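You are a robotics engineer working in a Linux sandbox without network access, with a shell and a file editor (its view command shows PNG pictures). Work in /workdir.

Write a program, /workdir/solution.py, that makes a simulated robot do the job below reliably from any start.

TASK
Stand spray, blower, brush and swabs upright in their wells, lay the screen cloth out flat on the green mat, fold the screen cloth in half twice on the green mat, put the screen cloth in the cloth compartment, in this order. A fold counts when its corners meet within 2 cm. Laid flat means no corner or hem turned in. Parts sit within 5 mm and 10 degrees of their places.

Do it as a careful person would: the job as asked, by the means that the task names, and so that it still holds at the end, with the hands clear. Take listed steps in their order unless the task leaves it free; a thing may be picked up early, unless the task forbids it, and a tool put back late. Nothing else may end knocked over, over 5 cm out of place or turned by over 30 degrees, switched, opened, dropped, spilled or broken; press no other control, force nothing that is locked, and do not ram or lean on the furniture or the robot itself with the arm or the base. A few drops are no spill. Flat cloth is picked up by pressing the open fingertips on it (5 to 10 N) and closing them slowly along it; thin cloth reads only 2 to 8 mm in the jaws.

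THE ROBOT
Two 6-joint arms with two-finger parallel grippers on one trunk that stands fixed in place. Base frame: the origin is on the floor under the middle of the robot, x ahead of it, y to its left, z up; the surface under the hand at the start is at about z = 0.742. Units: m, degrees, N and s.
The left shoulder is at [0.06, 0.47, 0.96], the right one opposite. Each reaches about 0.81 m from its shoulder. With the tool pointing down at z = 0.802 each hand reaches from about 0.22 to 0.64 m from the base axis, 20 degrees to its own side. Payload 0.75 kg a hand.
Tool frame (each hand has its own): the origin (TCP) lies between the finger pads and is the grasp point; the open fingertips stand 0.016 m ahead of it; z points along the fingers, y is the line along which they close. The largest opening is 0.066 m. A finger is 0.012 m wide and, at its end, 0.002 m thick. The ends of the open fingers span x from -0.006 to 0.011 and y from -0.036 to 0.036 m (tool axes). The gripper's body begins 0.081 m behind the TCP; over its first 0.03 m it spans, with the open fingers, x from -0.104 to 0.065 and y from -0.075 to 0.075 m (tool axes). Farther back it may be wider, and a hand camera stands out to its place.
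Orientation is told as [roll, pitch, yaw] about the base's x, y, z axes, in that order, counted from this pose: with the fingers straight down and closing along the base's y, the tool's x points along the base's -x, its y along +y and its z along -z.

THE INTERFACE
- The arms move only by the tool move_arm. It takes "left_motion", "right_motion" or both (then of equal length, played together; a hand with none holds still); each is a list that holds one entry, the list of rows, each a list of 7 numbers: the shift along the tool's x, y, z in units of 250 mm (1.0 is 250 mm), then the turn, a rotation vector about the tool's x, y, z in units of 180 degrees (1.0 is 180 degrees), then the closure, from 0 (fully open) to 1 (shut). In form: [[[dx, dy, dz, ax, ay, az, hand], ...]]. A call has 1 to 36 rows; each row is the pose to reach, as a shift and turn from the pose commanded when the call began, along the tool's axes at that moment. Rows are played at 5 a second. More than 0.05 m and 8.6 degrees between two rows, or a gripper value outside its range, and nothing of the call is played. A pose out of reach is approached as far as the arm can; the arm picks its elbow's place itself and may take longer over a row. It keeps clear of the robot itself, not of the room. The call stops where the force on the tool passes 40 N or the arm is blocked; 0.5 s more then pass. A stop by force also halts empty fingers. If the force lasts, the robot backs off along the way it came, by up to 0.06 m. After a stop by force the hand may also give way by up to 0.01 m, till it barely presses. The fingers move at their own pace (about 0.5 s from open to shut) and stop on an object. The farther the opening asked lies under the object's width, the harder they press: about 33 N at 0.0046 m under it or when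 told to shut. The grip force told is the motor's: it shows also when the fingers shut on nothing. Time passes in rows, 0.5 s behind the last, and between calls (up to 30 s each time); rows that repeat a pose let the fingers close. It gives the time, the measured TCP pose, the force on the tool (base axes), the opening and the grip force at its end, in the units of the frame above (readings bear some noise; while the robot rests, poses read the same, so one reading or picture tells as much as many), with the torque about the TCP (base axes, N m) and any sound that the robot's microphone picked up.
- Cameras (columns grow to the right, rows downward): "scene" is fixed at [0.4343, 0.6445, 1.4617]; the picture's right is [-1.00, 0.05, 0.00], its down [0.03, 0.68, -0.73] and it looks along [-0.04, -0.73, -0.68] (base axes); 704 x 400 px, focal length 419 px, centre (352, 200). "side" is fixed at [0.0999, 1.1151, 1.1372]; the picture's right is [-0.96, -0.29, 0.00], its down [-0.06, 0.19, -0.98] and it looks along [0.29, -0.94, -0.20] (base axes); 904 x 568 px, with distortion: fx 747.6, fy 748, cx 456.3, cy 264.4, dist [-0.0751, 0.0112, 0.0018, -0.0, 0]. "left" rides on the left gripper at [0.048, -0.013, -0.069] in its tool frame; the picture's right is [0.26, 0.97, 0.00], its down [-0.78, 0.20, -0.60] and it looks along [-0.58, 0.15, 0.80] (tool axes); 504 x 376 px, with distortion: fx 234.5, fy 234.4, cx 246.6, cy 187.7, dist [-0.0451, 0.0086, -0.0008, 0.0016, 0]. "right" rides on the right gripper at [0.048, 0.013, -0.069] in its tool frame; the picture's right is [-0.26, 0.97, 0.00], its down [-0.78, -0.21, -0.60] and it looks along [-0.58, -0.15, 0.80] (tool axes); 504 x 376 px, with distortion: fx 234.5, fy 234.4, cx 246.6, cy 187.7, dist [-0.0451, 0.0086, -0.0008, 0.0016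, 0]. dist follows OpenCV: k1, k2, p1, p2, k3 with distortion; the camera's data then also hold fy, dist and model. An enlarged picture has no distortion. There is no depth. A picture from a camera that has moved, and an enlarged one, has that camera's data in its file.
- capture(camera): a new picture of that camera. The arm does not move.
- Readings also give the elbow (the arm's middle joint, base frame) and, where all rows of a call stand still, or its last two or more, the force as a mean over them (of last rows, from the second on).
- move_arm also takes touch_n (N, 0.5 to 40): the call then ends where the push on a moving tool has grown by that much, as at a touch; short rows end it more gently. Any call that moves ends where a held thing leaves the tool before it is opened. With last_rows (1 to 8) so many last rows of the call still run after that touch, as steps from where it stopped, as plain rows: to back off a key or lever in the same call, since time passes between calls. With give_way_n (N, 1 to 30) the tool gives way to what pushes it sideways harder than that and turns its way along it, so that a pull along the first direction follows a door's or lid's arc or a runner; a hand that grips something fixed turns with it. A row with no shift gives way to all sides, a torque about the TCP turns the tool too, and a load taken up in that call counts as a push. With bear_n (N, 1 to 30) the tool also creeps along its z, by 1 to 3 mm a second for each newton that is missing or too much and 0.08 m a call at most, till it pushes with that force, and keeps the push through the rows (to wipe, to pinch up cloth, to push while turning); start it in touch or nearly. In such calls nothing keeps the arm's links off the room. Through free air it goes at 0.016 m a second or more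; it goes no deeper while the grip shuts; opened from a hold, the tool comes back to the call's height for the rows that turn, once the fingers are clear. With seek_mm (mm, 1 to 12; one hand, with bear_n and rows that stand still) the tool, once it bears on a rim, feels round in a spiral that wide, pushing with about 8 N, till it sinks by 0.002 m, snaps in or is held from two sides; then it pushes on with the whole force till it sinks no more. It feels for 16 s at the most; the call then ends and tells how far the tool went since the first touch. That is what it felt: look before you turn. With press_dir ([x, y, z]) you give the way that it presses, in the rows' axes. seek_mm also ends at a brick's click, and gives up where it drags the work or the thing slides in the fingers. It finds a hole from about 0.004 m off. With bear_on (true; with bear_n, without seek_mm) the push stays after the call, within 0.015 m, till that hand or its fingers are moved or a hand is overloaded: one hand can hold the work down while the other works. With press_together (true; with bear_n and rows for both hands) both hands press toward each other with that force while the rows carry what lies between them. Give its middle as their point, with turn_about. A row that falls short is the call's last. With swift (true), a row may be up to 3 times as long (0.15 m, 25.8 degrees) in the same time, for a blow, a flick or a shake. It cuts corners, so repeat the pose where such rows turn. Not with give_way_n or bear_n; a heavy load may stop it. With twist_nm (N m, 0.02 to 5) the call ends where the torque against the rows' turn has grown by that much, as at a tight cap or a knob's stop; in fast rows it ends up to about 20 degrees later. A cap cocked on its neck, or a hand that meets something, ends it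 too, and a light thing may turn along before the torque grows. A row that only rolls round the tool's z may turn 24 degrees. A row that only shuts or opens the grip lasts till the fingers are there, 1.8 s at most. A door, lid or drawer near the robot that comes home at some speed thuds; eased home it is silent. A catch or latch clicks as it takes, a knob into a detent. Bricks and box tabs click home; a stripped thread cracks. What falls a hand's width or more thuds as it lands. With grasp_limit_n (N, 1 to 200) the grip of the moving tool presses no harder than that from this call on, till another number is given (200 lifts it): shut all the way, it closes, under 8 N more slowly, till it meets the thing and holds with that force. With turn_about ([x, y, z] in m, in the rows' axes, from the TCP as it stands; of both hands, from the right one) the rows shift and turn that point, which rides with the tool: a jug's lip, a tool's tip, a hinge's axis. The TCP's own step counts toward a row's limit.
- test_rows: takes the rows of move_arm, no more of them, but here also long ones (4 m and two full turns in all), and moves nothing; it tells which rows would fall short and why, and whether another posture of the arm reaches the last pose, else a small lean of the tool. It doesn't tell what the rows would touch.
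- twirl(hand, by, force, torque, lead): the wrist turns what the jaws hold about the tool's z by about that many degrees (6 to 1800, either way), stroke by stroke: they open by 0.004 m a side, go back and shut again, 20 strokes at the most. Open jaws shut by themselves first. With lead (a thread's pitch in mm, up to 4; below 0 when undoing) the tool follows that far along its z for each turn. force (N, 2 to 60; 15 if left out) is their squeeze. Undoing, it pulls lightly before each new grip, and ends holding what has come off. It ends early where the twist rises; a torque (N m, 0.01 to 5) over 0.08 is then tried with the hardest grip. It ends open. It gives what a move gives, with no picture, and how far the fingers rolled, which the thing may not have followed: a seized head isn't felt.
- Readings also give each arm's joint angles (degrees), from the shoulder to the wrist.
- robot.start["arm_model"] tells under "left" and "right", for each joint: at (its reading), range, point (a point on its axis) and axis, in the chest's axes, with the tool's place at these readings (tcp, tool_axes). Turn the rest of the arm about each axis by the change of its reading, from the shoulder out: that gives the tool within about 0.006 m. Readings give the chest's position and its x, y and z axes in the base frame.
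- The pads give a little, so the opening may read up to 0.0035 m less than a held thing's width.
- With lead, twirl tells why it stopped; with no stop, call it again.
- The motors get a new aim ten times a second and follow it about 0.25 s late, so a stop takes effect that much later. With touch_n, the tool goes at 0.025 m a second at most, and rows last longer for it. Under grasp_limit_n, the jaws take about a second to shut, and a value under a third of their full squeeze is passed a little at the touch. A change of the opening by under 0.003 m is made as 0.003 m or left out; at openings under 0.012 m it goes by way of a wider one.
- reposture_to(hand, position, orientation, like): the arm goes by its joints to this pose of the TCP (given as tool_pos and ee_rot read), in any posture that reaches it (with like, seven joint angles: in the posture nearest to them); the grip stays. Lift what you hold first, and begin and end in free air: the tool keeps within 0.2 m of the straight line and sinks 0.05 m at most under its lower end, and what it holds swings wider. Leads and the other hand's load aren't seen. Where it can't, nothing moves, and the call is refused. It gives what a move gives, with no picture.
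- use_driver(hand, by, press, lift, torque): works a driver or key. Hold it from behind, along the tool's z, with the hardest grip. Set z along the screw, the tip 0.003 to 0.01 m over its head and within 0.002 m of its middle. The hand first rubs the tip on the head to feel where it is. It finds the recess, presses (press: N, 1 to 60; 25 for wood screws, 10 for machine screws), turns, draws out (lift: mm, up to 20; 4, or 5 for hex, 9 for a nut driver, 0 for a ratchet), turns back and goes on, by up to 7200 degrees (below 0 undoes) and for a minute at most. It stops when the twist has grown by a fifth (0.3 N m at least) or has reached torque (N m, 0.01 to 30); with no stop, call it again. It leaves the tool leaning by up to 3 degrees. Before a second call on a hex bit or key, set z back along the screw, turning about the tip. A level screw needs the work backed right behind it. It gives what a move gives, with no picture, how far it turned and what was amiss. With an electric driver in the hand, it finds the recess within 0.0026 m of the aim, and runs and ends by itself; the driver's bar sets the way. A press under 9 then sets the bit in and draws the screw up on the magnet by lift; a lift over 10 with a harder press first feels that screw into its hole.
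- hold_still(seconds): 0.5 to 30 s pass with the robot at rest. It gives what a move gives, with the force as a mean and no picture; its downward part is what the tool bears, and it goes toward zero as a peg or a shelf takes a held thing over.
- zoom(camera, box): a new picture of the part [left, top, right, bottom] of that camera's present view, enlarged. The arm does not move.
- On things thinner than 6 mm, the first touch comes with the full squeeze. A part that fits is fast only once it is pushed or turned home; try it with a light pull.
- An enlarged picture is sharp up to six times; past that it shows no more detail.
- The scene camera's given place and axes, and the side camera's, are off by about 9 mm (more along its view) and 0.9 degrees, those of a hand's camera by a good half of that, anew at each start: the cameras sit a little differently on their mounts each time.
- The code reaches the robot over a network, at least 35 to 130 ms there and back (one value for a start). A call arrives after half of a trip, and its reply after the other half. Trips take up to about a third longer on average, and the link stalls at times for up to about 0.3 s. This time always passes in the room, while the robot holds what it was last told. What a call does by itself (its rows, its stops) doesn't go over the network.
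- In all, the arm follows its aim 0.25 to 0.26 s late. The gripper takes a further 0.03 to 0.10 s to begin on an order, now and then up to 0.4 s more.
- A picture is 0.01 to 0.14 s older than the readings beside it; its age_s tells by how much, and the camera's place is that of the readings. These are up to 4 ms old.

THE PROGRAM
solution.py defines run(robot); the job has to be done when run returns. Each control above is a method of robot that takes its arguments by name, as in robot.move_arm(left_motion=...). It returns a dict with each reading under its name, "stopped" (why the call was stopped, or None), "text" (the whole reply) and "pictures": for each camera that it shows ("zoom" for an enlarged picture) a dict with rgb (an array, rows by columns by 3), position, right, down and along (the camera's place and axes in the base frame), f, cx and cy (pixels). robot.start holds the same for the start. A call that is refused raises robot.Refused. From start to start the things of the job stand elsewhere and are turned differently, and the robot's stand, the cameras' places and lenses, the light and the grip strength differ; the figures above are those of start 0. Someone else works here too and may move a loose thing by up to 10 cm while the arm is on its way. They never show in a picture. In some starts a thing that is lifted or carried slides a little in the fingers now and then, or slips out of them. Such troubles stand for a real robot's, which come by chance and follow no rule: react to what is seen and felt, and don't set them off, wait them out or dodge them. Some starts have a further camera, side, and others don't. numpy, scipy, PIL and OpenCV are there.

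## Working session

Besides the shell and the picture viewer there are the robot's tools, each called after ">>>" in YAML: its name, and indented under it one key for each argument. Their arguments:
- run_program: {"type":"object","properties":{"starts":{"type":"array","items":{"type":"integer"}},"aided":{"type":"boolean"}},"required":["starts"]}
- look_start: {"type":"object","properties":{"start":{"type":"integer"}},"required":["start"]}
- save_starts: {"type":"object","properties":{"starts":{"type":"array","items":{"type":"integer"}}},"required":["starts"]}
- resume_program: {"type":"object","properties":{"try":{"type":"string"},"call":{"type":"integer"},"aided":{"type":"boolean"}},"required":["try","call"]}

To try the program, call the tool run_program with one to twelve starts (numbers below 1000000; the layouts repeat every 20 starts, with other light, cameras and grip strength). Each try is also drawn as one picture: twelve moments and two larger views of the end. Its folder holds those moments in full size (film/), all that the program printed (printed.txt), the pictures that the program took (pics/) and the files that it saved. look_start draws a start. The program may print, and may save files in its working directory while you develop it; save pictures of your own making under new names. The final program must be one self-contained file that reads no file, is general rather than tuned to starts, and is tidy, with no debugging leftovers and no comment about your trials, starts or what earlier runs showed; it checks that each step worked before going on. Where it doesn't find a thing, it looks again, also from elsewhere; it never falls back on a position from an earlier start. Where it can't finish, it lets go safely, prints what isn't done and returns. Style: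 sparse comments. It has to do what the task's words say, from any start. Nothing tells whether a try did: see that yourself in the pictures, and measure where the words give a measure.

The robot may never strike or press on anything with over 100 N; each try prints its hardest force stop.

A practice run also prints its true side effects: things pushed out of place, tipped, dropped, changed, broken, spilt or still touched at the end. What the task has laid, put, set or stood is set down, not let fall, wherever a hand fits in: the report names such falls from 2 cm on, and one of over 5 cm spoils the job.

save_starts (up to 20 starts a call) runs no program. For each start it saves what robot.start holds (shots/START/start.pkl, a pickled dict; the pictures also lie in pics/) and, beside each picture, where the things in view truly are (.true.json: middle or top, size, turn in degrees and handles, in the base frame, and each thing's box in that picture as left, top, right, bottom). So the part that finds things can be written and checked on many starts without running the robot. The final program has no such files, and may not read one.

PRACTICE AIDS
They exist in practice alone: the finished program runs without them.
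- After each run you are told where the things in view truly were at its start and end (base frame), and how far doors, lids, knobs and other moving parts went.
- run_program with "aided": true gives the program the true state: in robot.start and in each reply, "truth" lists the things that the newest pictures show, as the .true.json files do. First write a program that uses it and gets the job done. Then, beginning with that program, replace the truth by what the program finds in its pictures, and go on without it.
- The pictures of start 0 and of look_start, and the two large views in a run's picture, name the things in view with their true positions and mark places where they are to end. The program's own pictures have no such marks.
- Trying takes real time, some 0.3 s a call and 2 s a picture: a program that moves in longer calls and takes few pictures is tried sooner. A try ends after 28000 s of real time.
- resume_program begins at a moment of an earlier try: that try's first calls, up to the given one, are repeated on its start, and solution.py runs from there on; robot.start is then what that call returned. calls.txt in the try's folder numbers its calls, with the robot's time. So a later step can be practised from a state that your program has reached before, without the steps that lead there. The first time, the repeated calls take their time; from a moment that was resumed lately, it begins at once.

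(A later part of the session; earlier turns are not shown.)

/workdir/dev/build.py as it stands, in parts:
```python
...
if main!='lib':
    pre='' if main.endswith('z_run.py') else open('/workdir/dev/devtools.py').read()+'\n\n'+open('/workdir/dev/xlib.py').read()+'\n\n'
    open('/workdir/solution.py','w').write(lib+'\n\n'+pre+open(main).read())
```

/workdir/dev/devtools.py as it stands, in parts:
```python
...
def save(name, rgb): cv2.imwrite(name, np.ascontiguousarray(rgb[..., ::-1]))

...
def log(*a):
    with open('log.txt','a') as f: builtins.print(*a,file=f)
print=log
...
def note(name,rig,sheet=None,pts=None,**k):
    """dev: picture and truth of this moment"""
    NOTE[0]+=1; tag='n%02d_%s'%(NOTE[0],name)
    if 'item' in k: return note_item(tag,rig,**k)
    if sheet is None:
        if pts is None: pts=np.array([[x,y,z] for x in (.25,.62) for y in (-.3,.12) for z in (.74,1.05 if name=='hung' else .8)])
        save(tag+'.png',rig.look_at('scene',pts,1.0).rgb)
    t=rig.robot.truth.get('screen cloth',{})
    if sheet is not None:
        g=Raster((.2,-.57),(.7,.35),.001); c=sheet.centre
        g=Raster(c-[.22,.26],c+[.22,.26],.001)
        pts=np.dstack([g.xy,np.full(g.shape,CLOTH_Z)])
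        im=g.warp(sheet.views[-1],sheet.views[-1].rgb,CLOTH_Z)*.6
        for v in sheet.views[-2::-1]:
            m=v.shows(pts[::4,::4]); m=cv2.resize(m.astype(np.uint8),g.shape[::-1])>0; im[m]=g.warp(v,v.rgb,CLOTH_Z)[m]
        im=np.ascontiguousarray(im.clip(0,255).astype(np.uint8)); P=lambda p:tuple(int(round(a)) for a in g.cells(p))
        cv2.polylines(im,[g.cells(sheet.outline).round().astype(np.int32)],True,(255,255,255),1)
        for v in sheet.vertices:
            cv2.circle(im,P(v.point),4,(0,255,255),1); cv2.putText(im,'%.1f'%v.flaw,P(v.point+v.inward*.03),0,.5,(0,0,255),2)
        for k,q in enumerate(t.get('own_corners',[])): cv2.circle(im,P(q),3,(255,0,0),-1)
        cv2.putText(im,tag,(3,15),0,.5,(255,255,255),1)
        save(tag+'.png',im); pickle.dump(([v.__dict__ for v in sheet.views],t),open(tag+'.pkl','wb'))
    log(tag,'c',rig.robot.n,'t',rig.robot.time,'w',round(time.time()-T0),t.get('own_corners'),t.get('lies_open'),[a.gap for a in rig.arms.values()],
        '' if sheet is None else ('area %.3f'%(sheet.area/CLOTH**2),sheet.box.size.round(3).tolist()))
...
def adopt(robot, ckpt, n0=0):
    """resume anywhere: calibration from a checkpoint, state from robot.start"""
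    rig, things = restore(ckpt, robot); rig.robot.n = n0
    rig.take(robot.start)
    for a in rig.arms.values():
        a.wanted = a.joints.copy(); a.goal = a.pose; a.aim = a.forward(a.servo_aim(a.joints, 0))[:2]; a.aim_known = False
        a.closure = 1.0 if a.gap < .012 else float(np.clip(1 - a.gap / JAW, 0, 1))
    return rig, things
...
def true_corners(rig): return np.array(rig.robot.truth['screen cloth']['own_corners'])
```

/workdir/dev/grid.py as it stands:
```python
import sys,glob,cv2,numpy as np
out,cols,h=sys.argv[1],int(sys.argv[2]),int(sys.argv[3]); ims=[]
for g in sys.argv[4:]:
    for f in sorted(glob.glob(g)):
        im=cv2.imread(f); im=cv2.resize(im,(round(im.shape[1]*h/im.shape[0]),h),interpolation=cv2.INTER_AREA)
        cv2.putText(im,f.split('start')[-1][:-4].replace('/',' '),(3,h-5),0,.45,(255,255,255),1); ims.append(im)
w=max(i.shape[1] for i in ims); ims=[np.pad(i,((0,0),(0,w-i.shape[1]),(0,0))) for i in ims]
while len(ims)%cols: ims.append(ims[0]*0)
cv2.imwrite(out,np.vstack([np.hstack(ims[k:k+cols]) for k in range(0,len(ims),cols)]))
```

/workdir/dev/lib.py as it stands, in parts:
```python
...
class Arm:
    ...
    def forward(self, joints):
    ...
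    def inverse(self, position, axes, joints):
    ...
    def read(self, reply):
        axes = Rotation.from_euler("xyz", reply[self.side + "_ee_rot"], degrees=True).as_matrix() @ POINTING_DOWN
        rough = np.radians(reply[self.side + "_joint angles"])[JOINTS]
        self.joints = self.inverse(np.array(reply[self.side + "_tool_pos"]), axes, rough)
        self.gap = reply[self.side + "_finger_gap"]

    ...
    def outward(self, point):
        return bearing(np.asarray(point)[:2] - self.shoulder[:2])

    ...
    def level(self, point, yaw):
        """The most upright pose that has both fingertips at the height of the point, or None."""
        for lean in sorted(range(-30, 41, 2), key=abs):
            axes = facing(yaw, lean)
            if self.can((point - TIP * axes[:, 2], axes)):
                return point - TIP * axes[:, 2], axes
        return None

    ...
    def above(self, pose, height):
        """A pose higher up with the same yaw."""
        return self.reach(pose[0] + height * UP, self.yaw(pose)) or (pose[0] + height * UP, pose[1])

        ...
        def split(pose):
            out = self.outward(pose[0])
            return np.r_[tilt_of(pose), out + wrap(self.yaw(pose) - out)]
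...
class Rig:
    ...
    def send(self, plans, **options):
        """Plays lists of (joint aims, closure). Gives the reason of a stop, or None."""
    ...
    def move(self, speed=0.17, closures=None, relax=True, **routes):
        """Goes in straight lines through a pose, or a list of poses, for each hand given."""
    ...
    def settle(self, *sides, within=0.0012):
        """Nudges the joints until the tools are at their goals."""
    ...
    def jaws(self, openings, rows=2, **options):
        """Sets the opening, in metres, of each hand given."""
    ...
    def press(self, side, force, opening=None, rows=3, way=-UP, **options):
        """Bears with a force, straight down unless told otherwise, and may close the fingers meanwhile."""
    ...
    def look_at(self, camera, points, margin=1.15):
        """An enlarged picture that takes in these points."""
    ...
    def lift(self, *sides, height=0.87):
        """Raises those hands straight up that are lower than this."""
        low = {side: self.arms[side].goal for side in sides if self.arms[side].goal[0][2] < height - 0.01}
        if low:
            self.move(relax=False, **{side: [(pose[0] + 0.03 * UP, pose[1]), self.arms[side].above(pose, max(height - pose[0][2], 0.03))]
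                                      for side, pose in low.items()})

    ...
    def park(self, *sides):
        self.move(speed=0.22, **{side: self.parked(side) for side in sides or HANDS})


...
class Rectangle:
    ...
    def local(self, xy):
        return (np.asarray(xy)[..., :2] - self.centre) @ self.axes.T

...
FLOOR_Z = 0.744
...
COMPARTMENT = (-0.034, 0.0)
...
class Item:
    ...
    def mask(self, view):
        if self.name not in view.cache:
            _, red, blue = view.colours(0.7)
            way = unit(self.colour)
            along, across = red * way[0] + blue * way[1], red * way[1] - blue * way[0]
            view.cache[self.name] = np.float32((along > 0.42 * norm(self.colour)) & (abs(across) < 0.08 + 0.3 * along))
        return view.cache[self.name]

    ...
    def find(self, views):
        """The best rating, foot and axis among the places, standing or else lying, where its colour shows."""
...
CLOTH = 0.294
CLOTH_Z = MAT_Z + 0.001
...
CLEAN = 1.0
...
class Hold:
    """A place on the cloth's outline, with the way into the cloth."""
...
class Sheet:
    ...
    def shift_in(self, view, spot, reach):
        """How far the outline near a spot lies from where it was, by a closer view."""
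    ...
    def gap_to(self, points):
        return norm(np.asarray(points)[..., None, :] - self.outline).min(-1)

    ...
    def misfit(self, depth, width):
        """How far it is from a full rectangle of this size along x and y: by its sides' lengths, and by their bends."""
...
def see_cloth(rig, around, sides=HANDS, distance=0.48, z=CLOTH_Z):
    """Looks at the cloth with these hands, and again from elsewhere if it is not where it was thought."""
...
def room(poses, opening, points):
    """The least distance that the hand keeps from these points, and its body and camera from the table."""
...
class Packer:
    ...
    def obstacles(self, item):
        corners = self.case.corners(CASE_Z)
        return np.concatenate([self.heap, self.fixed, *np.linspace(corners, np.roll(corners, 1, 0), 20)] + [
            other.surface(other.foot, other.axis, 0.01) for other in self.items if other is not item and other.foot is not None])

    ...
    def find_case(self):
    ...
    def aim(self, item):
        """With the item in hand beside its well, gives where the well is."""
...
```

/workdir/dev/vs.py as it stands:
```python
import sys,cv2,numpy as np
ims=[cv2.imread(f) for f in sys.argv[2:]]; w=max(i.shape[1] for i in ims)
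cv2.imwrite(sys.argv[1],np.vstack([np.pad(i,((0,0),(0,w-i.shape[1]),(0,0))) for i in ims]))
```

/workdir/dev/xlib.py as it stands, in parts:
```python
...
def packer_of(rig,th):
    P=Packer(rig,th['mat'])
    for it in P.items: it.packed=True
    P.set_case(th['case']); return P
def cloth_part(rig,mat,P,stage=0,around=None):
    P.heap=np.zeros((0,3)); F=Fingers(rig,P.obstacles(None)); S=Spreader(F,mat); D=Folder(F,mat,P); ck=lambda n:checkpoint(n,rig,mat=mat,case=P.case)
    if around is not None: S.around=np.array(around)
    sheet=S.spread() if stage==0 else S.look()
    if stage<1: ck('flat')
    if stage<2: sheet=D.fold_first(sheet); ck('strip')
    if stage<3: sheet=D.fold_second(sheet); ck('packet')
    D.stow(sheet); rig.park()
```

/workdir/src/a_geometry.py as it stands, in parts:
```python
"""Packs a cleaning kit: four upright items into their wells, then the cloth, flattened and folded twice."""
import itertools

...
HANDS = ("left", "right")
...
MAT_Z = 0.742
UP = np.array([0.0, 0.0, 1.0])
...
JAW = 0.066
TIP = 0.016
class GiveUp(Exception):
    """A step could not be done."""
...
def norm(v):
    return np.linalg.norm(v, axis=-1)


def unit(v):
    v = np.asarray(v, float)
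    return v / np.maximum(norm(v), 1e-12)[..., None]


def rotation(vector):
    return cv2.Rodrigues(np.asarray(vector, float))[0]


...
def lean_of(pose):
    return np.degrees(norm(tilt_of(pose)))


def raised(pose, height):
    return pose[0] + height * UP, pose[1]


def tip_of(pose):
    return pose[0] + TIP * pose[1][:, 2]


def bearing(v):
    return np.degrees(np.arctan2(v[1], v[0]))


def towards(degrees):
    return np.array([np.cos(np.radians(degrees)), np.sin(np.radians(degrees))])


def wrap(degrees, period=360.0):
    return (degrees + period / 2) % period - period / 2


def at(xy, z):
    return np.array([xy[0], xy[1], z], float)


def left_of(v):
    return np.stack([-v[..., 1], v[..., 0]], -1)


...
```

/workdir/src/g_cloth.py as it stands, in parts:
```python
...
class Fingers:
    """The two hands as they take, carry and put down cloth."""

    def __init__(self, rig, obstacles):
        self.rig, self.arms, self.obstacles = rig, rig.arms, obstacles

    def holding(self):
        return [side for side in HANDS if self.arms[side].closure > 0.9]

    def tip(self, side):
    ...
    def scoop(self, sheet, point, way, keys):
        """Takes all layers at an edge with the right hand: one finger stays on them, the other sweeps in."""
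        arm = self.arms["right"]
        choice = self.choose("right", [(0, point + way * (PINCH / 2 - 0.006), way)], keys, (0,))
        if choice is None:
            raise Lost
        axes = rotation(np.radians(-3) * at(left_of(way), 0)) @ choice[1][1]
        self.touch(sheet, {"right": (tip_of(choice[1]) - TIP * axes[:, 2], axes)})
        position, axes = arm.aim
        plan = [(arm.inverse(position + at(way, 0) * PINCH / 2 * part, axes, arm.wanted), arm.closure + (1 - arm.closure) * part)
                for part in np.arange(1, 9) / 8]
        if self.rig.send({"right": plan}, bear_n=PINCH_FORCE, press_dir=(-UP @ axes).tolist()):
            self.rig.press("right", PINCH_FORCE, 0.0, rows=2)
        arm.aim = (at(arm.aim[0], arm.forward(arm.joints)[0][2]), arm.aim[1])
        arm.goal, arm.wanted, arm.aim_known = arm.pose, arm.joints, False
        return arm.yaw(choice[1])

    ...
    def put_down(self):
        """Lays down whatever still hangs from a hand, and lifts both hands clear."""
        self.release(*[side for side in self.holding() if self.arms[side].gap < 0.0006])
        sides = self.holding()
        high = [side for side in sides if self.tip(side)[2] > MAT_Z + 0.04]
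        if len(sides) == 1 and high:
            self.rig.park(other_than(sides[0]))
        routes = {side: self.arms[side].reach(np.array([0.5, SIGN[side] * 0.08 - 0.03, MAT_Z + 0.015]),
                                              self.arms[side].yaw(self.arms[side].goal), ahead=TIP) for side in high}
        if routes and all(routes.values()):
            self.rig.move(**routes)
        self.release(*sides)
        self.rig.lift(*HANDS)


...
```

View /workdir/tmp/m1.png

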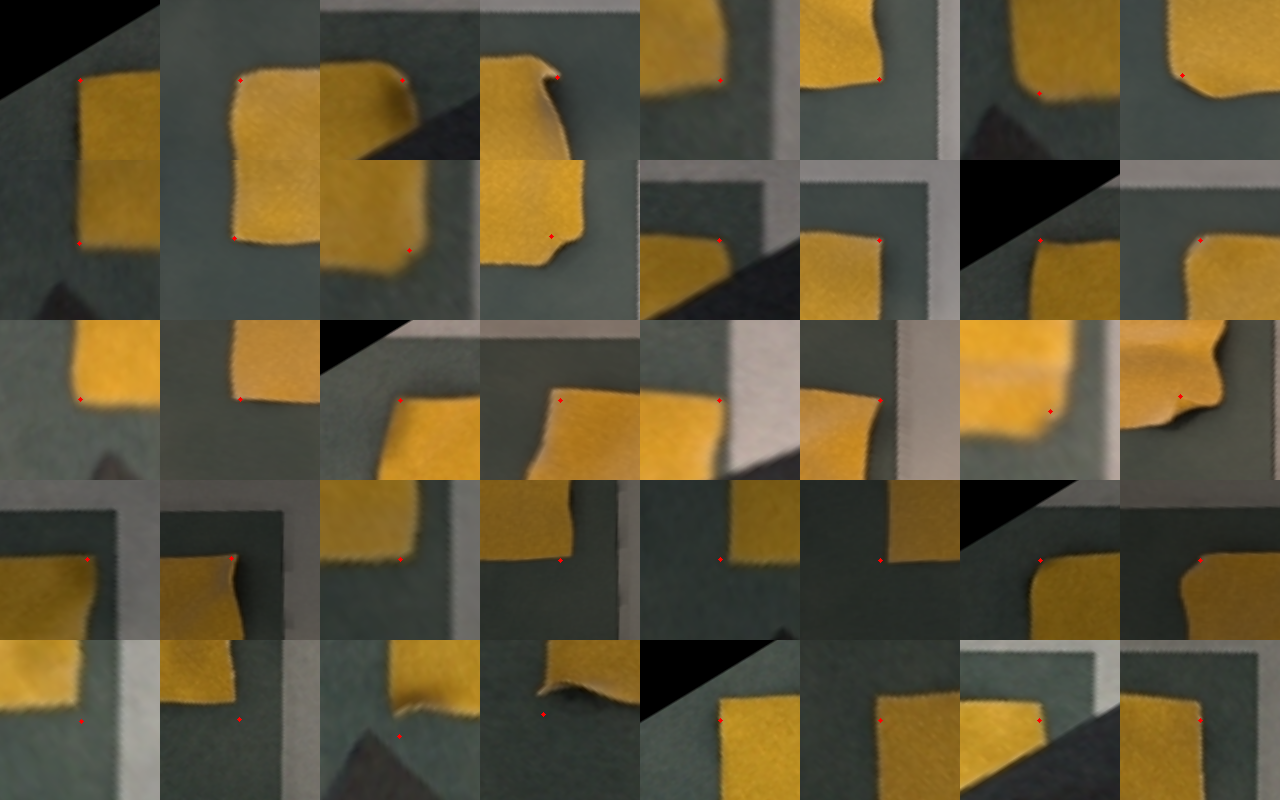

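```bash
cd /workdir && cat > src/g_fingers.py <<'E'
# ---------------------------------------------------------------- taking and putting down cloth

PINCH = 0.046
PINCH_DEPTH = 0.027
PINCH_FORCE = 7
EMPTY = 0.0006
SIGN = {"left": 1, "right": -1}

Grip = namedtuple("Grip", "cost pose way")


def other_than(side):
    return HANDS[side == "left"]


class Fingers:
    """The two hands as they take, carry and put down cloth."""

    def __init__(self, rig, obstacles):
        self.rig, self.arms, self.obstacles = rig, rig.arms, obstacles
        self.misses = 0

    def holding(self):
        return [side for side in HANDS if self.arms[side].closure > 0.9]

    def tip(self, side):
        return tip_of(self.arms[side].pose)

    def pose(self, side, point, yaw):
        """The pose with the fingertips at this point."""
        pose = self.arms[side].reach(point, yaw, ahead=TIP)
        if pose is None:
            raise Lost
        return pose

    def choose(self, side, hems, keys=(), swings=(0, 20, -20, 40, -40), opening=PINCH, depth=PINCH_DEPTH):
        """The best grip on one of these hems from which the keys, as (point, turn), can be reached; or None."""
        arm, grips = self.arms[side], []
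        for (cost, point, way), swing, turn in itertools.product(hems, swings, (90, -90)):
            closing = bearing(way) + swing
            middle = point + way * depth - towards(closing) * opening / 2
            pose = arm.level(at(middle, CLOTH_Z), closing + turn)
            if pose is None or middle[0] < 0.262 or room([pose, raised(pose, 0.05)], opening, self.obstacles) < 0.006:
                continue
            route = [pose, arm.reach(pose[0] + 0.12 * UP, closing + turn)]
            route += [arm.reach(key, closing + turn + more, ahead=TIP) for key, more in keys]
            if all(route):
                rolls = np.array([wrap(arm.yaw(step) - arm.outward(step[0])) for step in route])
                if abs(np.diff(rolls)).max() < 170:
                    grips.append(Grip(cost + abs(swing) / 20 + lean_of(pose) / 20 + abs(rolls).max() / 120, pose, towards(closing)))
        return min(grips, key=lambda grip: grip.cost, default=None)

    def touch(self, sheet, poses, opening=PINCH, height=0.002, reach=0.01):
        """Checks from close by where the cloth is, and presses the open fingertips on it."""
        rig = self.rig
        rig.move(speed=0.22, closures=dict.fromkeys(poses, 1 - opening / JAW),
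                 **{side: self.arms[side].above(pose, 0.12) for side, pose in poses.items()})
        if sheet:
            poses = {side: (pose[0] + at(sheet.shift_in(rig.look(side), tip_of(pose)[:2], reach), 0), pose[1])
                     for side, pose in poses.items()}
        stopped = rig.move(speed=0.14, **{side: raised(pose, height + 0.02) for side, pose in poses.items()})
        rig.settle(*poses, within=0.0015)
        if stopped or any(norm(self.arms[side].pose[0] - self.arms[side].goal[0]) > 0.008 for side in poses):
            raise Lost
        rig.move(speed=0.06, relax=False, **{side: raised(pose, height) for side, pose in poses.items()})
        for side in poses:
            rig.press(side, PINCH_FORCE, bear_on=True)

    def missed(self, sides):
        """Takes the push off these shut hands, and tells which of them are empty."""
        goals = {side: self.arms[side].goal for side in sides}
        for height in (0.004, 0.018):
            self.rig.move(speed=0.06, **{side: raised(goal, height) for side, goal in goals.items()})
        log("pinched", [(side, self.arms[side].gap) for side in sides])
        return [side for side in sides if self.arms[side].gap < EMPTY]

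    def pinch(self, sheet, grips, opening=PINCH, height=0.002, tries=3):
        """Pinches the cloth up. A hand that misses tries again farther in."""
        self.misses += 1
        for attempt in range(tries):
            self.touch(sheet, {side: (grip.pose[0] + at(grip.way, 0) * 0.004 * attempt, grip.pose[1])
                               for side, grip in grips.items()}, opening, height, 0.03 if attempt else 0.01)
            for side in grips:
                for rows in (6, 2, 2):
                    if not self.rig.press(side, PINCH_FORCE, 0.0, rows=rows):
                        break
            grips = {side: grips[side] for side in self.missed(grips)}
            if not grips:
                self.misses = 0
                return
        raise Lost

    def scoop(self, sheet, point, way, keys, opening=PINCH):
        """Takes all layers at an edge with the right hand: one finger stays on them, the other sweeps in."""
        arm = self.arms["right"]
        grip = self.choose("right", [(0, point, way)], keys, (0,), opening, opening - 0.006)
        if grip is None:
            raise Lost
        axes = rotation(np.radians(-3) * at(left_of(way), 0)) @ grip.pose[1]
        self.touch(sheet, {"right": (tip_of(grip.pose) - TIP * axes[:, 2], axes)}, opening)
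        position, axes = arm.aim
        plan = [(arm.inverse(position + at(way, 0) * opening / 2 * part, axes, arm.wanted), arm.closure + (1 - arm.closure) * part)
                for part in np.arange(1, 9) / 8]
        if self.rig.send({"right": plan}, bear_n=PINCH_FORCE, press_dir=(-UP @ axes).tolist()):
            self.rig.press("right", PINCH_FORCE, 0.0, rows=2)
        arm.aim = (at(arm.aim[0], arm.forward(arm.joints)[0][2]), arm.aim[1])
        arm.goal, arm.wanted, arm.aim_known = arm.pose, arm.joints, False
        if self.missed(["right"]):
            raise Lost
        return arm.yaw(grip.pose)

    def carry(self, speed, **routes):
        stopped = self.rig.move(speed=speed, **routes)
        if stopped or any(self.arms[side].gap < EMPTY for side in routes):
            raise Lost

    def release(self, *sides, opening=0.03):
        if sides:
            self.rig.jaws(dict.fromkeys(sides, opening), rows=3)
            self.rig.lift(*sides)

    def smooth(self, ways, opening=0.03):
        """Lets go of hems that were carried over, and strokes them out along these ways with the rear finger."""
        self.rig.jaws(dict.fromkeys(ways, opening), rows=3)
        strokes = {}
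        for side, way in ways.items():
            arm = self.arms[side]
            position, axes = arm.goal
            rear = -opening / 2 * axes[:, 1] * np.sign(axes[:2, 1] @ way)
            strokes[side] = [self.pose(side, at(tip_of(arm.goal)[:2] + way * length, MAT_Z + WIPE[0] + abs(rear[2])), arm.yaw(arm.goal))
                             for length in (-0.004, WIPE[1])]
        self.rig.move(speed=0.05, **{side: stroke[0] for side, stroke in strokes.items()})
        self.rig.settle(*ways, within=0.001)
        self.rig.move(speed=0.05, **{side: stroke[1] for side, stroke in strokes.items()})
        log("stroked", [(self.tip(side) - tip_of(strokes[side][1])) * 1000 for side in ways], [lean_of(self.arms[side].goal) for side in ways])
        if WIPE[2]:
            for side in ways:
                self.rig.press(side, WIPE[2], rows=6)
        self.rig.lift(*ways)

    def put_down(self):
        """Lays down whatever still hangs from a hand, and lifts both hands clear."""
        self.release(*[side for side in self.holding() if self.arms[side].gap < EMPTY])
        sides = self.holding()
        high = [side for side in sides if self.tip(side)[2] > MAT_Z + 0.04]
        if len(sides) == 1 and high:
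            self.rig.park(other_than(sides[0]))
        routes = {side: self.arms[side].reach(np.array([0.5, SIGN[side] * 0.08 - 0.03, MAT_Z + 0.015]),
                                              self.arms[side].yaw(self.arms[side].goal), ahead=TIP) for side in high}
        if routes and all(routes.values()):
            self.rig.move(**routes)
        self.release(*sides)
        self.rig.lift(*HANDS)


WIPE = [0.003, 0.045, 0]
E
git mv 2>/dev/null; rm src/g_cloth.py src/h_folds.py
cat > src/h_spread.py <<'E'
# ---------------------------------------------------------------- spreading the cloth

# The fingertips' x from the mat's middle and their height as the cloth hangs and as it is laid.
HANG = (-0.1, 0.315)
LAY = [(-0.22, 0.295), (-0.16, 0.263), (0.08, 0.048), (0.118, 0.01)]


class Spreader:
    """Works the cloth out of its heap until it lies flat on the mat."""

    def __init__(self, fingers, mat):
        self.fingers, self.rig, self.mat = fingers, fingers.rig, mat
        self.around, self.trail = mat.point([-0.1, 0.22]), None

    def look(self):
        sheet = see_cloth(self.rig, self.around, [side for side in HANDS if side not in self.fingers.holding()])
        self.around = sheet.centre
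        note("look", self.rig, sheet)
        return sheet

    def draw_out(self, sheet, corner):
        """Hangs the cloth up by a corner, or else by its middle, and draws it out. Gives the hand that holds it."""
        if corner:
            hems, inward, swings = corner.hems(), corner.inward, (0, 20, -20)
        else:
            depth = cv2.distanceTransform(sheet.mask.astype(np.uint8), cv2.DIST_L2, 3)
            middle = sheet.grid.xy[np.unravel_index(depth.argmax(), depth.shape)]
            hems, inward, swings = [(0, middle, way) for way in towards(np.arange(0, 180, 30)).T], None, (0,)
        spot, choices = hems[0][1], []
        for side, sign in SIGN.items():
            turn = 0 if inward is None else wrap(-90 * sign - bearing(inward))
            top, end = np.array([0.35, -0.1 * sign]), np.array([0.35, 0.27 * sign])
            keys = [(at(spot, 0.9), 0), (at((spot + top) / 2, 1.1), turn / 2), (at(top, 1.15), turn),
                    (at(end - [0, 0.03 * sign], 0.775), turn), (at(end, 0.758), turn)]
            grip = self.fingers.choose(side, hems, keys, swings)
            if grip:
                choices.append((side, grip, keys))
        if not choices:
            return None
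        side, grip, keys = min(choices, key=lambda choice: choice[1].cost)
        self.rig.park(other_than(side))
        self.fingers.pinch(sheet if corner else None, {side: grip}, height=0.002 if corner else 0.012)
        self.around, self.trail = keys[-1][0][:2] - [0, 0.22 * SIGN[side]], None
        yaw = self.rig.arms[side].yaw(grip.pose)
        self.fingers.carry(0.19, **{side: [self.fingers.pose(side, key, yaw + turn) for key, turn in keys]})
        self.trail = np.array([0, -SIGN[side]])
        return side

    def lay_points(self, side, span, steps):
        """Fingertip places, from steps of (x from the mat's middle, height), with the hands this far apart."""
        return [at(self.mat.point([x, -0.11 + span * (side == "left")]), MAT_Z + height) for x, height in steps]

    def plan_lay(self, hems, held=None):
        """The cost, the grips and the turn that bring two places on the cloth side by side; or None."""
        line = hems["left"][0][1] - hems["right"][0][1]
        turn, grips = wrap(self.mat.yaw + 90 - bearing(line)), {}
        if line[1] < -0.05:
            return None
        for side in HANDS:
            if side != held:
                keys = [(point, turn) for point in self.lay_points(side, norm(line), [HANG] + LAY)]
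                grips[side] = self.fingers.choose(side, hems[side], keys)
                if grips[side] is None:
                    return None
        return abs(turn) / 60 + sum(grip.cost for grip in grips.values()), grips, turn

    def yaw_for(self, side, yaw, points):
        """The yaw nearest to this one that the hand can have at all these points."""
        for change in sorted(range(-180, 180, 15), key=abs):
            if all(self.rig.arms[side].reach(point, yaw + change, ahead=TIP) for point in points):
                return yaw + change
        raise Lost

    def hang_and_lay(self, turn, hang, steps):
        """Hangs what both hands hold up between them, pulls it taut and carries it through these steps."""
        fingers, arms = self.fingers, self.rig.arms
        self.around, self.trail = self.mat.point([-0.03, 0.03]), None
        span = norm(fingers.tip("left") - fingers.tip("right"))
        yaws = {side: self.yaw_for(side, arm.yaw(arm.goal) + turn, self.lay_points(side, span, [hang] + steps))
                for side, arm in arms.items()}

        def routes(steps):
            return {side: [fingers.pose(side, point, yaws[side]) for point in self.lay_points(side, span, steps)]
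                    for side in HANDS}

        fingers.carry(0.17, **{side: [arms[side].above(arms[side].goal, 0.06)] + route for side, route in routes([hang]).items()})
        for _ in range(2):
            self.rig.press("right", 2, rows=15, way=-at(self.mat.axes[1], 0))
            span, before = norm(fingers.tip("left") - fingers.tip("right")) - 0.002, span
            if span < before + 0.035:
                break
        log("span", span, [arm.gap for arm in arms.values()])
        note("hung", self.rig)
        fingers.carry(0.17, **routes(steps[:1]))
        fingers.carry(0.14, **routes(steps[1:]))
        self.trail = unit(self.mat.axes[0] * (steps[0][0] - steps[-1][0]))

    def lag(self, sheet, point):
        """How far a point lies from the end that hung lowest. That end is a true corner, and not a fold."""
        return np.inf if self.trail is None else (sheet.outline @ self.trail).max() - point @ self.trail

    def lay_by_best(self, sheet, pairs, held=None, finish=True):
        """Lays the cloth by the best of these pairs of holds, given as (cost, left one, right one)."""
        def plans():
            for cost, left, right in sorted(pairs, key=lambda pair: pair[0])[:60]:
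                line = left.point - right.point
                plan = self.plan_lay({"left": left.hems(-line), "right": right.hems(line)}, held)
                if plan:
                    log("  plan", round(cost + plan[0], 2), round(cost, 2), [(type(h).__name__, h.point, round(float(h.flaw), 2)) for h in (left, right)], "turn", round(plan[2]))
                    yield cost + plan[0], *plan[1:]

        plan = min(itertools.islice(plans(), 6), key=lambda plan: plan[0], default=None)
        if plan is None:
            return False
        _, grips, turn = plan
        self.fingers.pinch(sheet, grips)
        self.hang_and_lay(turn, HANG, LAY)
        if finish:
            arms = self.rig.arms
            ways = {side: towards(bearing(grip.way) + arms[side].yaw(arms[side].goal) - arms[side].yaw(grip.pose))
                    for side, grip in grips.items()}
            ways = {side: way for side, way in ways.items() if way[0] > 0.7}
            if ways and WIPE[1]:
                self.fingers.release(*[side for side in HANDS if side not in ways])
                self.fingers.smooth(ways)
        return True

    def lay_by_hem(self, sheet, held=None):
        """Lays the cloth by two holds that look like the ends of one hem, if there are such."""
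        holds, spread, pairs = sheet.holds(), sheet.area / CLOTH ** 2, []
        holds += [v for v in sheet.vertices if v.flaw >= CLEAN and self.lag(sheet, v.tip) < 0.02 and 50 < v.angle < 130]
        ends = {side: [Hold(self.fingers.tip(side)[:2])] if side == held else holds for side in HANDS}
        for left, right in itertools.product(*ends.values()):
            span = norm(left.point - right.point)
            if not (0.19 if held else 0.21) < span < CLOTH + 0.012:
                continue
            trailing = any(self.lag(sheet, hold.point) < 0.05 and (held or isinstance(hold, Vertex)) for hold in (left, right))
            if spread > 0.76 or trailing and (held or spread > 0.53):
                sag = sheet.gap_to(np.linspace(left.point, right.point, 12)[2:-2]).max()
                if sag < 0.03:
                    pairs.append((2 * (left.flaw + right.flaw) + sag / 0.012 + abs(CLOTH - 0.012 - span) / 0.04 - trailing, left, right))
        return self.lay_by_best(sheet, pairs, held)

    def widen(self, held):
        """With a corner in hand, lays the cloth by a hem near the opposite corner, then by the next corner."""
        sheet, anchor = self.look(), Hold(self.fingers.tip(held)[:2])
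        reach = norm(sheet.outline - anchor.point)
        log("widen", held, reach.max())
        if reach.max() < 1.17 * CLOTH:
            return
        pairs = []
        for hold in sheet.holds(0.02):
            aside = norm(hold.point - sheet.outline[reach.argmax()])
            if abs(aside - 0.085) < 0.035:
                cost = abs(aside - 0.08) / 0.02 + 2 * hold.flaw - norm(hold.point - anchor.point) / 0.03
                pairs.append((cost, *(anchor, hold)[::SIGN[held]]))
        if self.lay_by_best(sheet, pairs, held, finish=False):
            self.fingers.release(other_than(held))
            self.lay_by_hem(self.look(), held)

    def step(self, sheet):
        """One move that brings the cloth nearer to lying flat. After misses it tries other holds."""
        misses = self.fingers.misses
        if misses < 2 and self.lay_by_hem(sheet):
            return
        if self.trail is None:
            corners = [(v.flaw - 4 * norm(v.point - sheet.centre), v) for v in sheet.vertices if v.flaw < CLEAN]
        else:
            corners = [(v.flaw + self.lag(sheet, v.tip) / 0.025, v) for v in sheet.vertices if self.lag(sheet, v.tip) < 0.06]
        corners = [v for _, v in sorted(corners, key=lambda corner: corner[0])][max(0, misses - 1):]
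        log("draw", self.trail, misses, [(v.point, round(v.flaw, 2)) for v in corners])
        held = next(filter(None, (self.draw_out(sheet, corner) for corner in corners + [None])), None)
        if held:
            self.widen(held)
E
cat > src/i_folds.py <<'E'
# ---------------------------------------------------------------- folding and stowing the cloth

HALF = CLOTH / 2
TENT = 0.04
ROUNDS = 30
# First fold: the fingertips' x from the mat's middle and their height. Second fold: parts of the way and heights.
SPINE_HANG = (0.0, 0.157)
SPINE_LAY = [(0.07, 0.147), (0.02, 0.122), (-0.087, 0.04), (-0.127, 0.012)]
ARC = [(0.1, 0.04), (0.42, 0.11), (0.58, 0.11), (0.93, 0.045), (1.0, 0.025)]


def arc(start, end):
    return [at(start + (end - start) * part, MAT_Z + height) for part, height in ARC]


class Folder(Spreader):
    """Spreads the cloth, folds it from far to near and from right to left, and slides it into the case."""

    def __init__(self, fingers, mat, packer):
        super().__init__(fingers, mat)
        self.packer, self.folds = packer, -1

    def lies_as(self, sheet, depth, width, within):
        """Whether the cloth lies on the mat, square to it, as a rectangle of this size."""
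        log("misfit", depth, width, np.round(sheet.misfit(depth, width), 4), round(sheet.box.yaw, 1))
        return ((np.array(sheet.misfit(depth, width)) < within).all() and abs(sheet.box.yaw) < 15
                and (abs(self.mat.local(sheet.box.corners())) < self.mat.size / 2).all())

    def fold_first(self, sheet):
        """Pinches the cloth up at the middles of its sides, so that it hangs doubled, and lays it down so."""
        grips = {}
        for side, (near, far) in zip(HANDS[::-1], sheet.corners().swapaxes(0, 1)):
            middle = (near + far) / 2 - SIGN[side] * 0.014 * sheet.box.axes[1]
            grips[side] = self.fingers.choose(side, [(0, middle, unit(far - near))], (), (0,), TENT, TENT / 2)
        if not all(grips.values()):
            return self.step(sheet)
        self.fingers.pinch(sheet, grips, TENT, tries=1)
        self.folds = 1
        self.hang_and_lay(self.mat.yaw - sheet.box.yaw, SPINE_HANG, SPINE_LAY)

    def fold_second(self, strip):
        start, end = strip.corners().mean(0)
        way = unit(end - start)
        self.rig.park("left")
        yaw = self.fingers.scoop(strip, start, way, [(point, 0) for point in arc(start, end)])
        self.folds, tip = 2, self.fingers.tip("right")[:2]
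        log("second", start, tip, end, self.rig.arms["right"].gap)
        end = end - way * ((tip - start) @ way + SHORT[0])
        self.fingers.carry(0.1, right=[self.fingers.pose("right", point, yaw) for point in arc(tip, end)])
        self.fingers.release("right", opening=0.045)
        self.around, self.trail = end - 0.03 * way, unit([1, 1])

    def stow(self, packet):
        self.packer.find_case()
        case, (start, end) = self.packer.case, packet.corners().mean(0)
        way = unit(end - start)
        turn = case.yaw + 90 - bearing(way)

        def keys(depth):
            last = -norm(end - start) / 2 + depth + 0.015
            points = [(case.point([COMPARTMENT[0], y]), z) for y, z in ((0.255, 0.82), (0.125, 0.83), (0.015, 0.83), (last, 0.8), (last, 0.77))]
            return [(at(start + depth * way, 0.78), 0)] + [(at(xy, z), turn) for xy, z in points]

        yaw = self.fingers.scoop(packet, start, way, keys(0.04))
        depth = (self.fingers.tip("right")[:2] - start) @ way
        log("stow", start, depth, self.rig.arms["right"].gap)
        self.around = case.point(COMPARTMENT)
        self.fingers.carry(0.09, right=[self.fingers.pose("right", point, yaw + more) for point, more in keys(depth)])
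        self.fingers.release("right", opening=0.04)
        packet = see_cloth(self.rig, self.around, ["right"], 0.3, FLOOR_Z + 0.005)
        note("stowed", self.rig, packet)
        log("off", case.local(packet.box.centre) - COMPARTMENT, packet.box.yaw - case.yaw, packet.misfit(HALF, HALF))
        return True

    def work(self):
        for _ in range(ROUNDS):
            sheet = self.look()
            try:
                if self.folds == 2 and self.lies_as(sheet, HALF, HALF, 0.03):
                    if self.stow(sheet):
                        return
                elif self.folds == 1 and self.lies_as(sheet, HALF, CLOTH, 0.025):
                    self.fold_second(sheet)
                elif self.lies_as(sheet, CLOTH, CLOTH, (0.009, 0.0105)):
                    self.fold_first(sheet)
                else:
                    self.folds = 0
                    self.step(sheet)
            except Lost:
                log("LOST", [line.strip() for line in traceback.format_exc().split("\n") if "File" in line][-3:])
            self.fingers.put_down()
        raise GiveUp("the cloth could not be folded")


SHORT = [0.016]
E
sed -i 's/^import itertools$/import itertools\nfrom collections import namedtuple/' src/a_geometry.py
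python3 - <<'E'
p='/workdir/dev/xlib.py'; s=open(p).read()
s=s[:s.index('def cloth_part')]+'''def folder_of(rig,mat,P,around=None):
    P.heap=np.zeros((0,3)); D=Folder(Fingers(rig,P.obstacles(None)),mat,P)
    if around is not None: D.around=np.array(around)
    return D
def cornershots(rig,name):
    save(name+'.png',np.hstack([cv2.resize(rig.look_at('scene',c+.035*np.array(list(itertools.product((-1,1),(-1,1),(0,)))),1.0).rgb[:,152:552],(200,200),interpolation=cv2.INTER_AREA) for c in true_corners(rig)]))
'''
open(p,'w').write(s)
p='/workdir/dev/devtools.py'; s=open(p).read()
s=s.replace("""t.get('own_corners'),t.get('lies_open'),[a.gap for a in rig.arms.values()],""","""t.get('own_corners'),t.get('lies_open'),quality(t),[a.gap for a in rig.arms.values()],""")
s+='''def quality(t):
    if 'own_corners' not in t: return ''
    c=np.array(t['own_corners']); o=t['lies_open']; r=lambda a:np.round(np.array(a)*1000).astype(int).tolist()
    if o>.85:
        best=None
        for m in (1,-1):
            q=np.array([[-1,-1],[1,-1],[1,1],[-1,1]])*.147*[1,m]; u,_,v=np.linalg.svd((c[:,:2]-c[:,:2].mean(0)).T@q); e=c[:,:2]-c[:,:2].mean(0)-q@(u@v).T
        return 'FLAT sides %s z %s top %s'%(r(norm(c-np.roll(c,1,0))-.294),r(c[:,2]-.742),r(t['top_z']-.742))
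    if .42<o<.62:
        d=sorted((norm(c[i]-c[j]),i,j) for i in range(4) for j in range(i))[:2]
        if d[1][0]<.05: return 'STRIP '+' '.join('%s=%d'%(r((c[i]-c[j])*np.sign(c[i,2]-c[j,2]+1e-6)),l*1000) for l,i,j in d)
    if o<.36 and norm(c[:,None]-c).max()<.07: return 'PACKET max %d %s top %s'%(norm(c[:,None]-c).max()*1000,r(c-at(c.mean(0),.742)),r(t['top_z']-.742))
    return ''
'''
open(p,'w').write(s)
E
cat > dev/x24.py <<'E'
def run(robot):
  try:
    rig, th = adopt(robot, '/workdir/runs/039_start32/items.ckpt', 323); mat = th['mat']; P = packer_of(rig, th)
    D = folder_of(rig, mat, P, (.44, -.1))
    D.trail = np.array([-1., 0]); D.lay_by_hem(D.look()); D.fingers.put_down(); D.look(); cornershots(rig, 'c1')
    D.work(); rig.park()
  except Exception: log(traceback.format_exc())
E
python3 dev/build.py dev/x24.py; cat dev/cl.py
```

```text
import sys,re
for d in sys.argv[1:]:
    t=open(d+'/log.txt').read(); t=t[t.find('CHECKPOINT items') if 'CHECKPOINT items' in t else 0:]
    print('==',d); out=[]
    for l in t.split('\n'):
        if l.startswith('shift'): l='s'+l.split(']')[-1].split()[0]
        l=re.sub(r'np.float64\(([^)]*)\)',r'\1',l).replace('array(','').replace("'",''); l=re.sub(r'\[\[[^]]*\], \[[^]]*\], \[[^]]*\], \[[^]]*\]\]','',l)
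        if l.startswith('LOST'): l='LOST '+'>'.join(re.findall(r', in (\w+)',l))
        if 'held thing left' in l: l='LEFT-TOOL'+l.split('row')[1].split(':')[0]
        m=re.match(r'(n\d+_\w+) c (\d+) t ([\d.]+) w \d+ +([\d.]+|None) \[[^]]*\] ?(.*)',l)
        if m: l='\n%s c%s open %s %s'%(m[1],m[2],m[4],m[5]) if 'hung' not in l else ''
        if l.startswith(('  File','    ','Traceback')): continue
        l=re.sub(r'(\.\d{4})\d+',r'\1',re.sub(r' +',' ',l)).replace('Vertex','V').replace('Hold','H').replace('[ ','[').replace(' ]',']')
        if l.strip(): out.append(l[:170])
    print(' | '.join(out).replace('| \n','\n'))
```

>>> resume_program:
  try: "039_start32"
  call: 323
  aided: true

```text
start 32: the program ran to its end; ended at 813 s after 151 calls; force stops 0; side effects: none; picture: runs/045_start32/film.png
truly, at the start (base frame, m): spray bottle middle [0.671, 0.18, 0.799], turned -5.0 degrees; air blower middle [0.531, 0.235, 0.802], turned -98.0 degrees; dust brush middle [0.54, 0.17, 0.795], turned -102.0 degrees; swab tube middle [0.41, 0.357, 0.784], turned 119.0 degrees; screen cloth middle [0.33, 0.152, 0.759], its own corners [[0.305, 0.256, 0.741], [0.335, 0.163, 0.741], [0.421, 0.034, 0.743], [0.272, 0.184, 0.772]], 20% lying open; green mat top [0.46, -0.12, 0.742], turned 90.0 degrees; cloth compartment top [0.386, -0.455, 0.744], turned -90.0 degrees; kit case middle [0.42, -0.455, 0.754], turned -90.0 degrees; network lead middle [0.376, 0.45, 0.743]
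truly, at the end (base frame, m): spray bottle middle [0.522, -0.381, 0.803], turned -52.0 degrees; air blower middle [0.521, -0.436, 0.806], turned -113.0 degrees; dust brush middle [0.522, -0.489, 0.799], turned -126.0 degrees; swab tube middle [0.52, -0.532, 0.788], turned 78.0 degrees; screen cloth middle [0.308, -0.436, 0.758], its own corners [[0.365, -0.363, 0.755], [0.355, -0.363, 0.757], [0.374, -0.377, 0.76], [0.346, -0.373, 0.751]], 23% lying open; green mat top [0.46, -0.12, 0.742], turned 90.0 degrees; cloth compartment top [0.386, -0.455, 0.744], turned -90.0 degrees; network lead middle [0.376, 0.45, 0.743]; kit case middle [0.42, -0.455, 0.754], turned -90.0 degrees; network plug middle [0.512, 0.421, 0.747], turned -90.0 degrees
```

```bash
cd /workdir && cat > dev/cl.py <<'E'
import sys,re
brief='-b' in sys.argv
for d in [a for a in sys.argv[1:] if a[0]!='-']:
    t=open(d+'/log.txt').read(); t=t[t.find('CHECKPOINT items') if 'CHECKPOINT items' in t else 0:]
    print('==',d); out=[]; planned=False
    for l in t.split('\n'):
        if l.startswith('shift'): l='' if brief else 's'+l.split(']')[-1].split()[0]
        l=re.sub(r'np.float64\(([^)]*)\)',r'\1',l).replace('array(','').replace("'",'')
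        if l.startswith('LOST'): l='LOST '+'>'.join(re.findall(r', in (\w+)',l))
        if 'held thing left' in l: l='LEFT-TOOL'+l.split('row')[1].split(':')[0]
        if l.startswith('  plan'):
            if planned or brief: continue
            planned=True
        else: planned=False
        m=re.match(r'(n\d+_\w+) c (\d+) t ([\d.]+) w \d+ +(\[\[.*?\]\]|None) ([\d.]+|None) (.*?) ?\[[-\d.]+, [-\d.]+\] ?(.*)',l)
        if m: l='\n%s c%s %s %s %s'%(m[1],m[2],m[5],m[6],m[7].replace('area ','a')) if 'hung' not in l else ''
        if l.startswith('pinched'): l='P'+','.join(re.findall(r'0\.\d+|0\.0',l))
        if l.startswith('span'): l='span '+l.split()[1][:5]
        if l.startswith('misfit'): l='mis'+l[l.index('['):] if float(re.findall(r'\[ ?([\d.]+|inf)',l)[0])<.04 else ''
        if brief and l.startswith('draw'): l='draw'
        if l.startswith(('  File','Traceback','case ')): continue
        l=re.sub(r'(\.\d{4})\d+',r'\1',re.sub(r' +',' ',l)).replace('Vertex','V').replace('Hold','H').replace('[ ','[').replace(' ]',']')
        if l.strip(): out.append(l[:200])
    print(' | '.join(out).replace('| \n','\n'))
E
python3 dev/cl.py runs/045_start32; python3 dev/grid.py tmp/m2.png 4 300 'runs/045_start32/n*_look.png' 'runs/045_start32/n*_stowed.png'; python3 dev/vs.py tmp/m1.png tmp/m2.png runs/045_start32/c1.png
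```

```text
== runs/045_start32

n01_look c329 1.0 FLAT sides [-2, -1, -2, 0] z [2, 1, 1, 1] top 8 (a1.009, [0.302, 0.303]) |  plan 5.01 0.29 [(V, [0.581, 0.056]), 0.22), (V, [0.288, 0.044]), 0.23)] turn 90 | s0.88 | s0.79 | P0.0019,0.0016 | span 0.274 | stroked [[1.321, -2.119, 3.034]), [-0.714, 0.355, 0.97])] [29.9999, 6.0000] 
n03_look c364 1.0 FLAT sides [-14, 1, 1, -12] z [-1, 4, 5, 12] top 12 (a1.013, [0.301, 0.299]) 
n04_look c372 1.0 FLAT sides [-14, 1, 1, -12] z [-1, 4, 5, 12] top 12 (a1.013, [0.299, 0.302]) | mis[0.007 0.01] -8.6 |  plan 1.99 0.8 [(V, [0.345, 0.104]), 0.21), (V, [0.299, -0.194]), 0.36)] turn 11 | s0.89 | s0.82 | P0.0006,0.0011 | span 0.289 | stroked [[0.957, -2.536, 6.37]), [-0.049, 0.609, -1.42])] [28.0, 6.0000] 
n06_look c404 1.0 FLAT sides [2, -11, -6, 0] z [1, 9, 1, 1] top 9 (a1.013, [0.3, 0.301]) | mis[0.007 0.006] 3.5 | s0.9 | s0.91 | P0.0022,0.0022 | span 0.273 
n08_look c433 0.53 STRIP [-1, 10, 10]=14 [20, 11, 4]=23 (a0.508, [0.15, 0.3]) | mis[0.005 0.008] -0.3 | s0.85 | P0.0035 | second [0.386 -0.24] [0.386 -0.203] [0.388 0.058] 0.0035 
n09_look c452 0.26 PACKET max 59 [[11, 20, 9], [-3, 9, 28], [1, -38, 17], [-9, 10, 6]] top 37 (a0.239, [0.155, 0.142]) | mis[0.013 0.008] 1.6 | s0.8 | P0.003 | stow [0.384 -0.088] 0.0322 0.003 
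n10_stowed c473 0.23 PACKET max 29 [[5, 6, 13], [-5, 6, 15], [14, -8, 18], [-14, -4, 9]] top 46 (a0.214, [0.138, 0.157]) | off [-0.003 0.02] 1.7572 (0.0505, 0.0301)
```

View /workdir/tmp/m1.png

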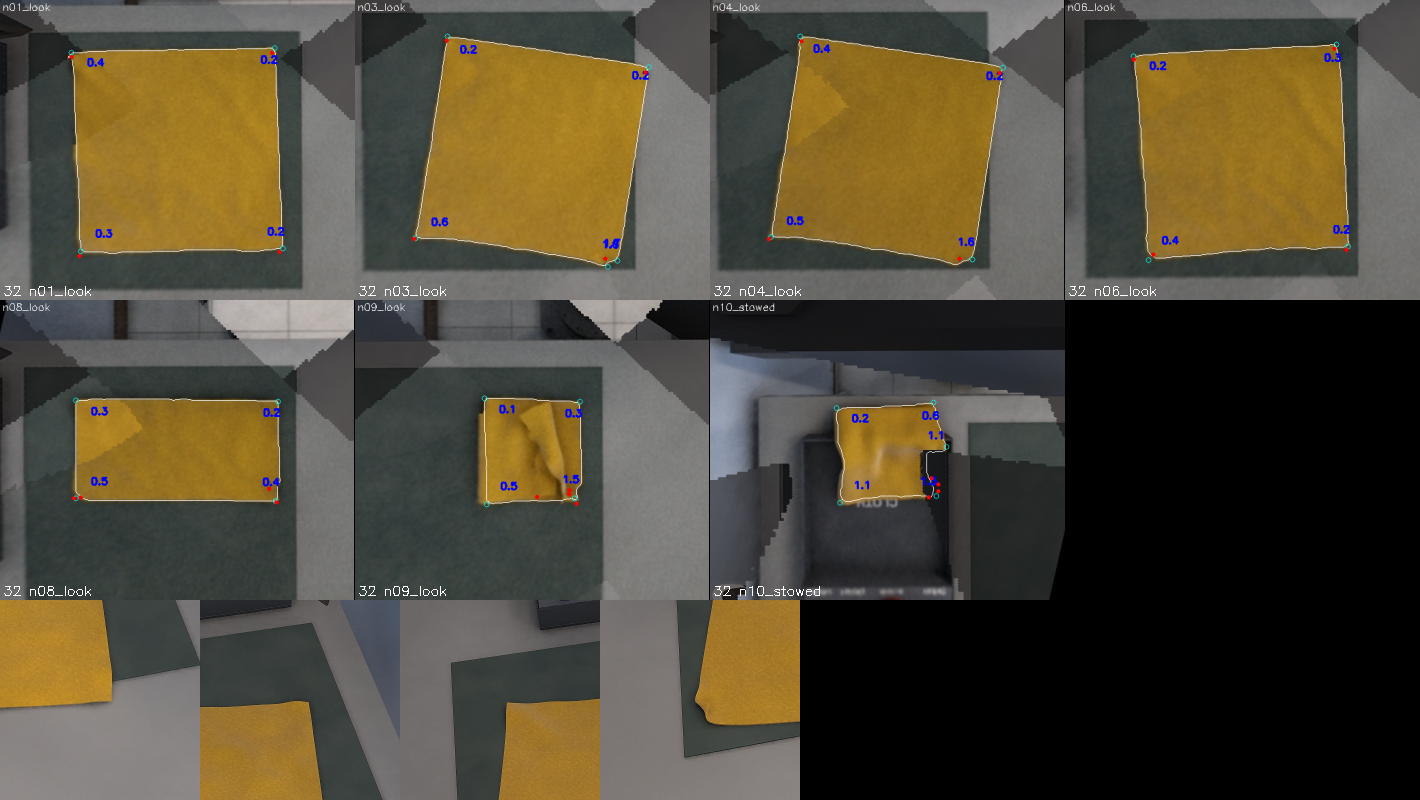

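```bash
cd /workdir && grep -E "^case|plan|hung" runs/045_start32/log.txt | cut -c1-260; ls runs/045_start32/pics | grep png | tail -14 | tr '\n' ' '; python3 dev/grid.py tmp/m1.png 3 376 $(ls runs/045_start32/pics/*.png | tail -11 | head -9)
```

```text
  plan 5.01 0.29 [('Vertex', array([0.581, 0.056]), 0.22), ('Vertex', array([0.288, 0.044]), 0.23)] turn 90
  plan 7.16 0.29 [('Vertex', array([0.288, 0.044]), 0.23), ('Vertex', array([0.581, 0.056]), 0.22)] turn -90
  plan 1.85 0.82 [('Vertex', array([0.288, 0.044]), 0.23), ('Vertex', array([ 0.295, -0.254]), 0.38)] turn 2
  plan 4.71 1.72 [('Vertex', array([0.581, 0.056]), 0.22), ('Vertex', array([ 0.586, -0.24 ]), 0.33)] turn 2
  plan 3.2 2.21 [('Vertex', array([0.288, 0.044]), 0.23), ('Hold', array([ 0.292, -0.214]), 1.02)] turn 2
  plan 6.42 2.44 [('Hold', array([0.535, 0.054]), 1.0), ('Vertex', array([0.288, 0.044]), 0.23)] turn 88
n02_hung c 347 t 609.6 w 53 [[0.361, 0.063, 0.784], [0.348, -0.228, 0.772], [0.359, -0.248, 1.064], [0.358, 0.039, 1.05]] 0.08  [0.0019, 0.0016] 
  plan 1.99 0.8 [('Vertex', array([0.345, 0.104]), 0.21), ('Vertex', array([ 0.299, -0.194]), 0.36)] turn 11
  plan 8.52 1.4 [('Vertex', array([ 0.299, -0.194]), 0.36), ('Vertex', array([ 0.594, -0.237]), 0.52)] turn -79
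  plan 3.27 2.11 [('Vertex', array([0.345, 0.104]), 0.21), ('Hold', array([ 0.305, -0.154]), 1.0)] turn 12
  plan 3.5 2.35 [('Vertex', array([0.345, 0.104]), 0.21), ('Hold', array([ 0.306, -0.144]), 1.0)] turn 12
  plan 3.53 2.45 [('Hold', array([0.337, 0.063]), 1.03), ('Vertex', array([ 0.299, -0.194]), 0.36)] turn 9
  plan 9.5 2.51 [('Hold', array([0.582, 0.067]), 1.0), ('Vertex', array([0.345, 0.104]), 0.21)] turn 99
n05_hung c 387 t 678.8 w 153 [[0.358, 0.052, 1.049], [0.36, -0.234, 1.051], [0.357, -0.251, 0.768], [0.377, 0.027, 0.779]] 0.05  [0.0006, 0.0011] 
n07_hung c 422 t 734.2 w 234 [[0.467, 0.044, 0.76], [0.467, -0.244, 0.765], [0.453, -0.253, 0.759], [0.462, 0.031, 0.768]] 0.07  [0.0022, 0.0022] 
case [ 0.415 -0.456] 0.018531461593832416 0.7679012133304918 0.41984805
case [ 0.345 -0.45 ] 1.2889004309381609 0.7681842475827764 0.6222189
458_left.png 473_zoom.png 483_left.png 484_right.png 485_zoom.png 488_right.png 502_left.png 503_right.png 504_zoom.png 506_right.png 508_right.png 511_right.png 525_right.png 526_zoom.png 
```

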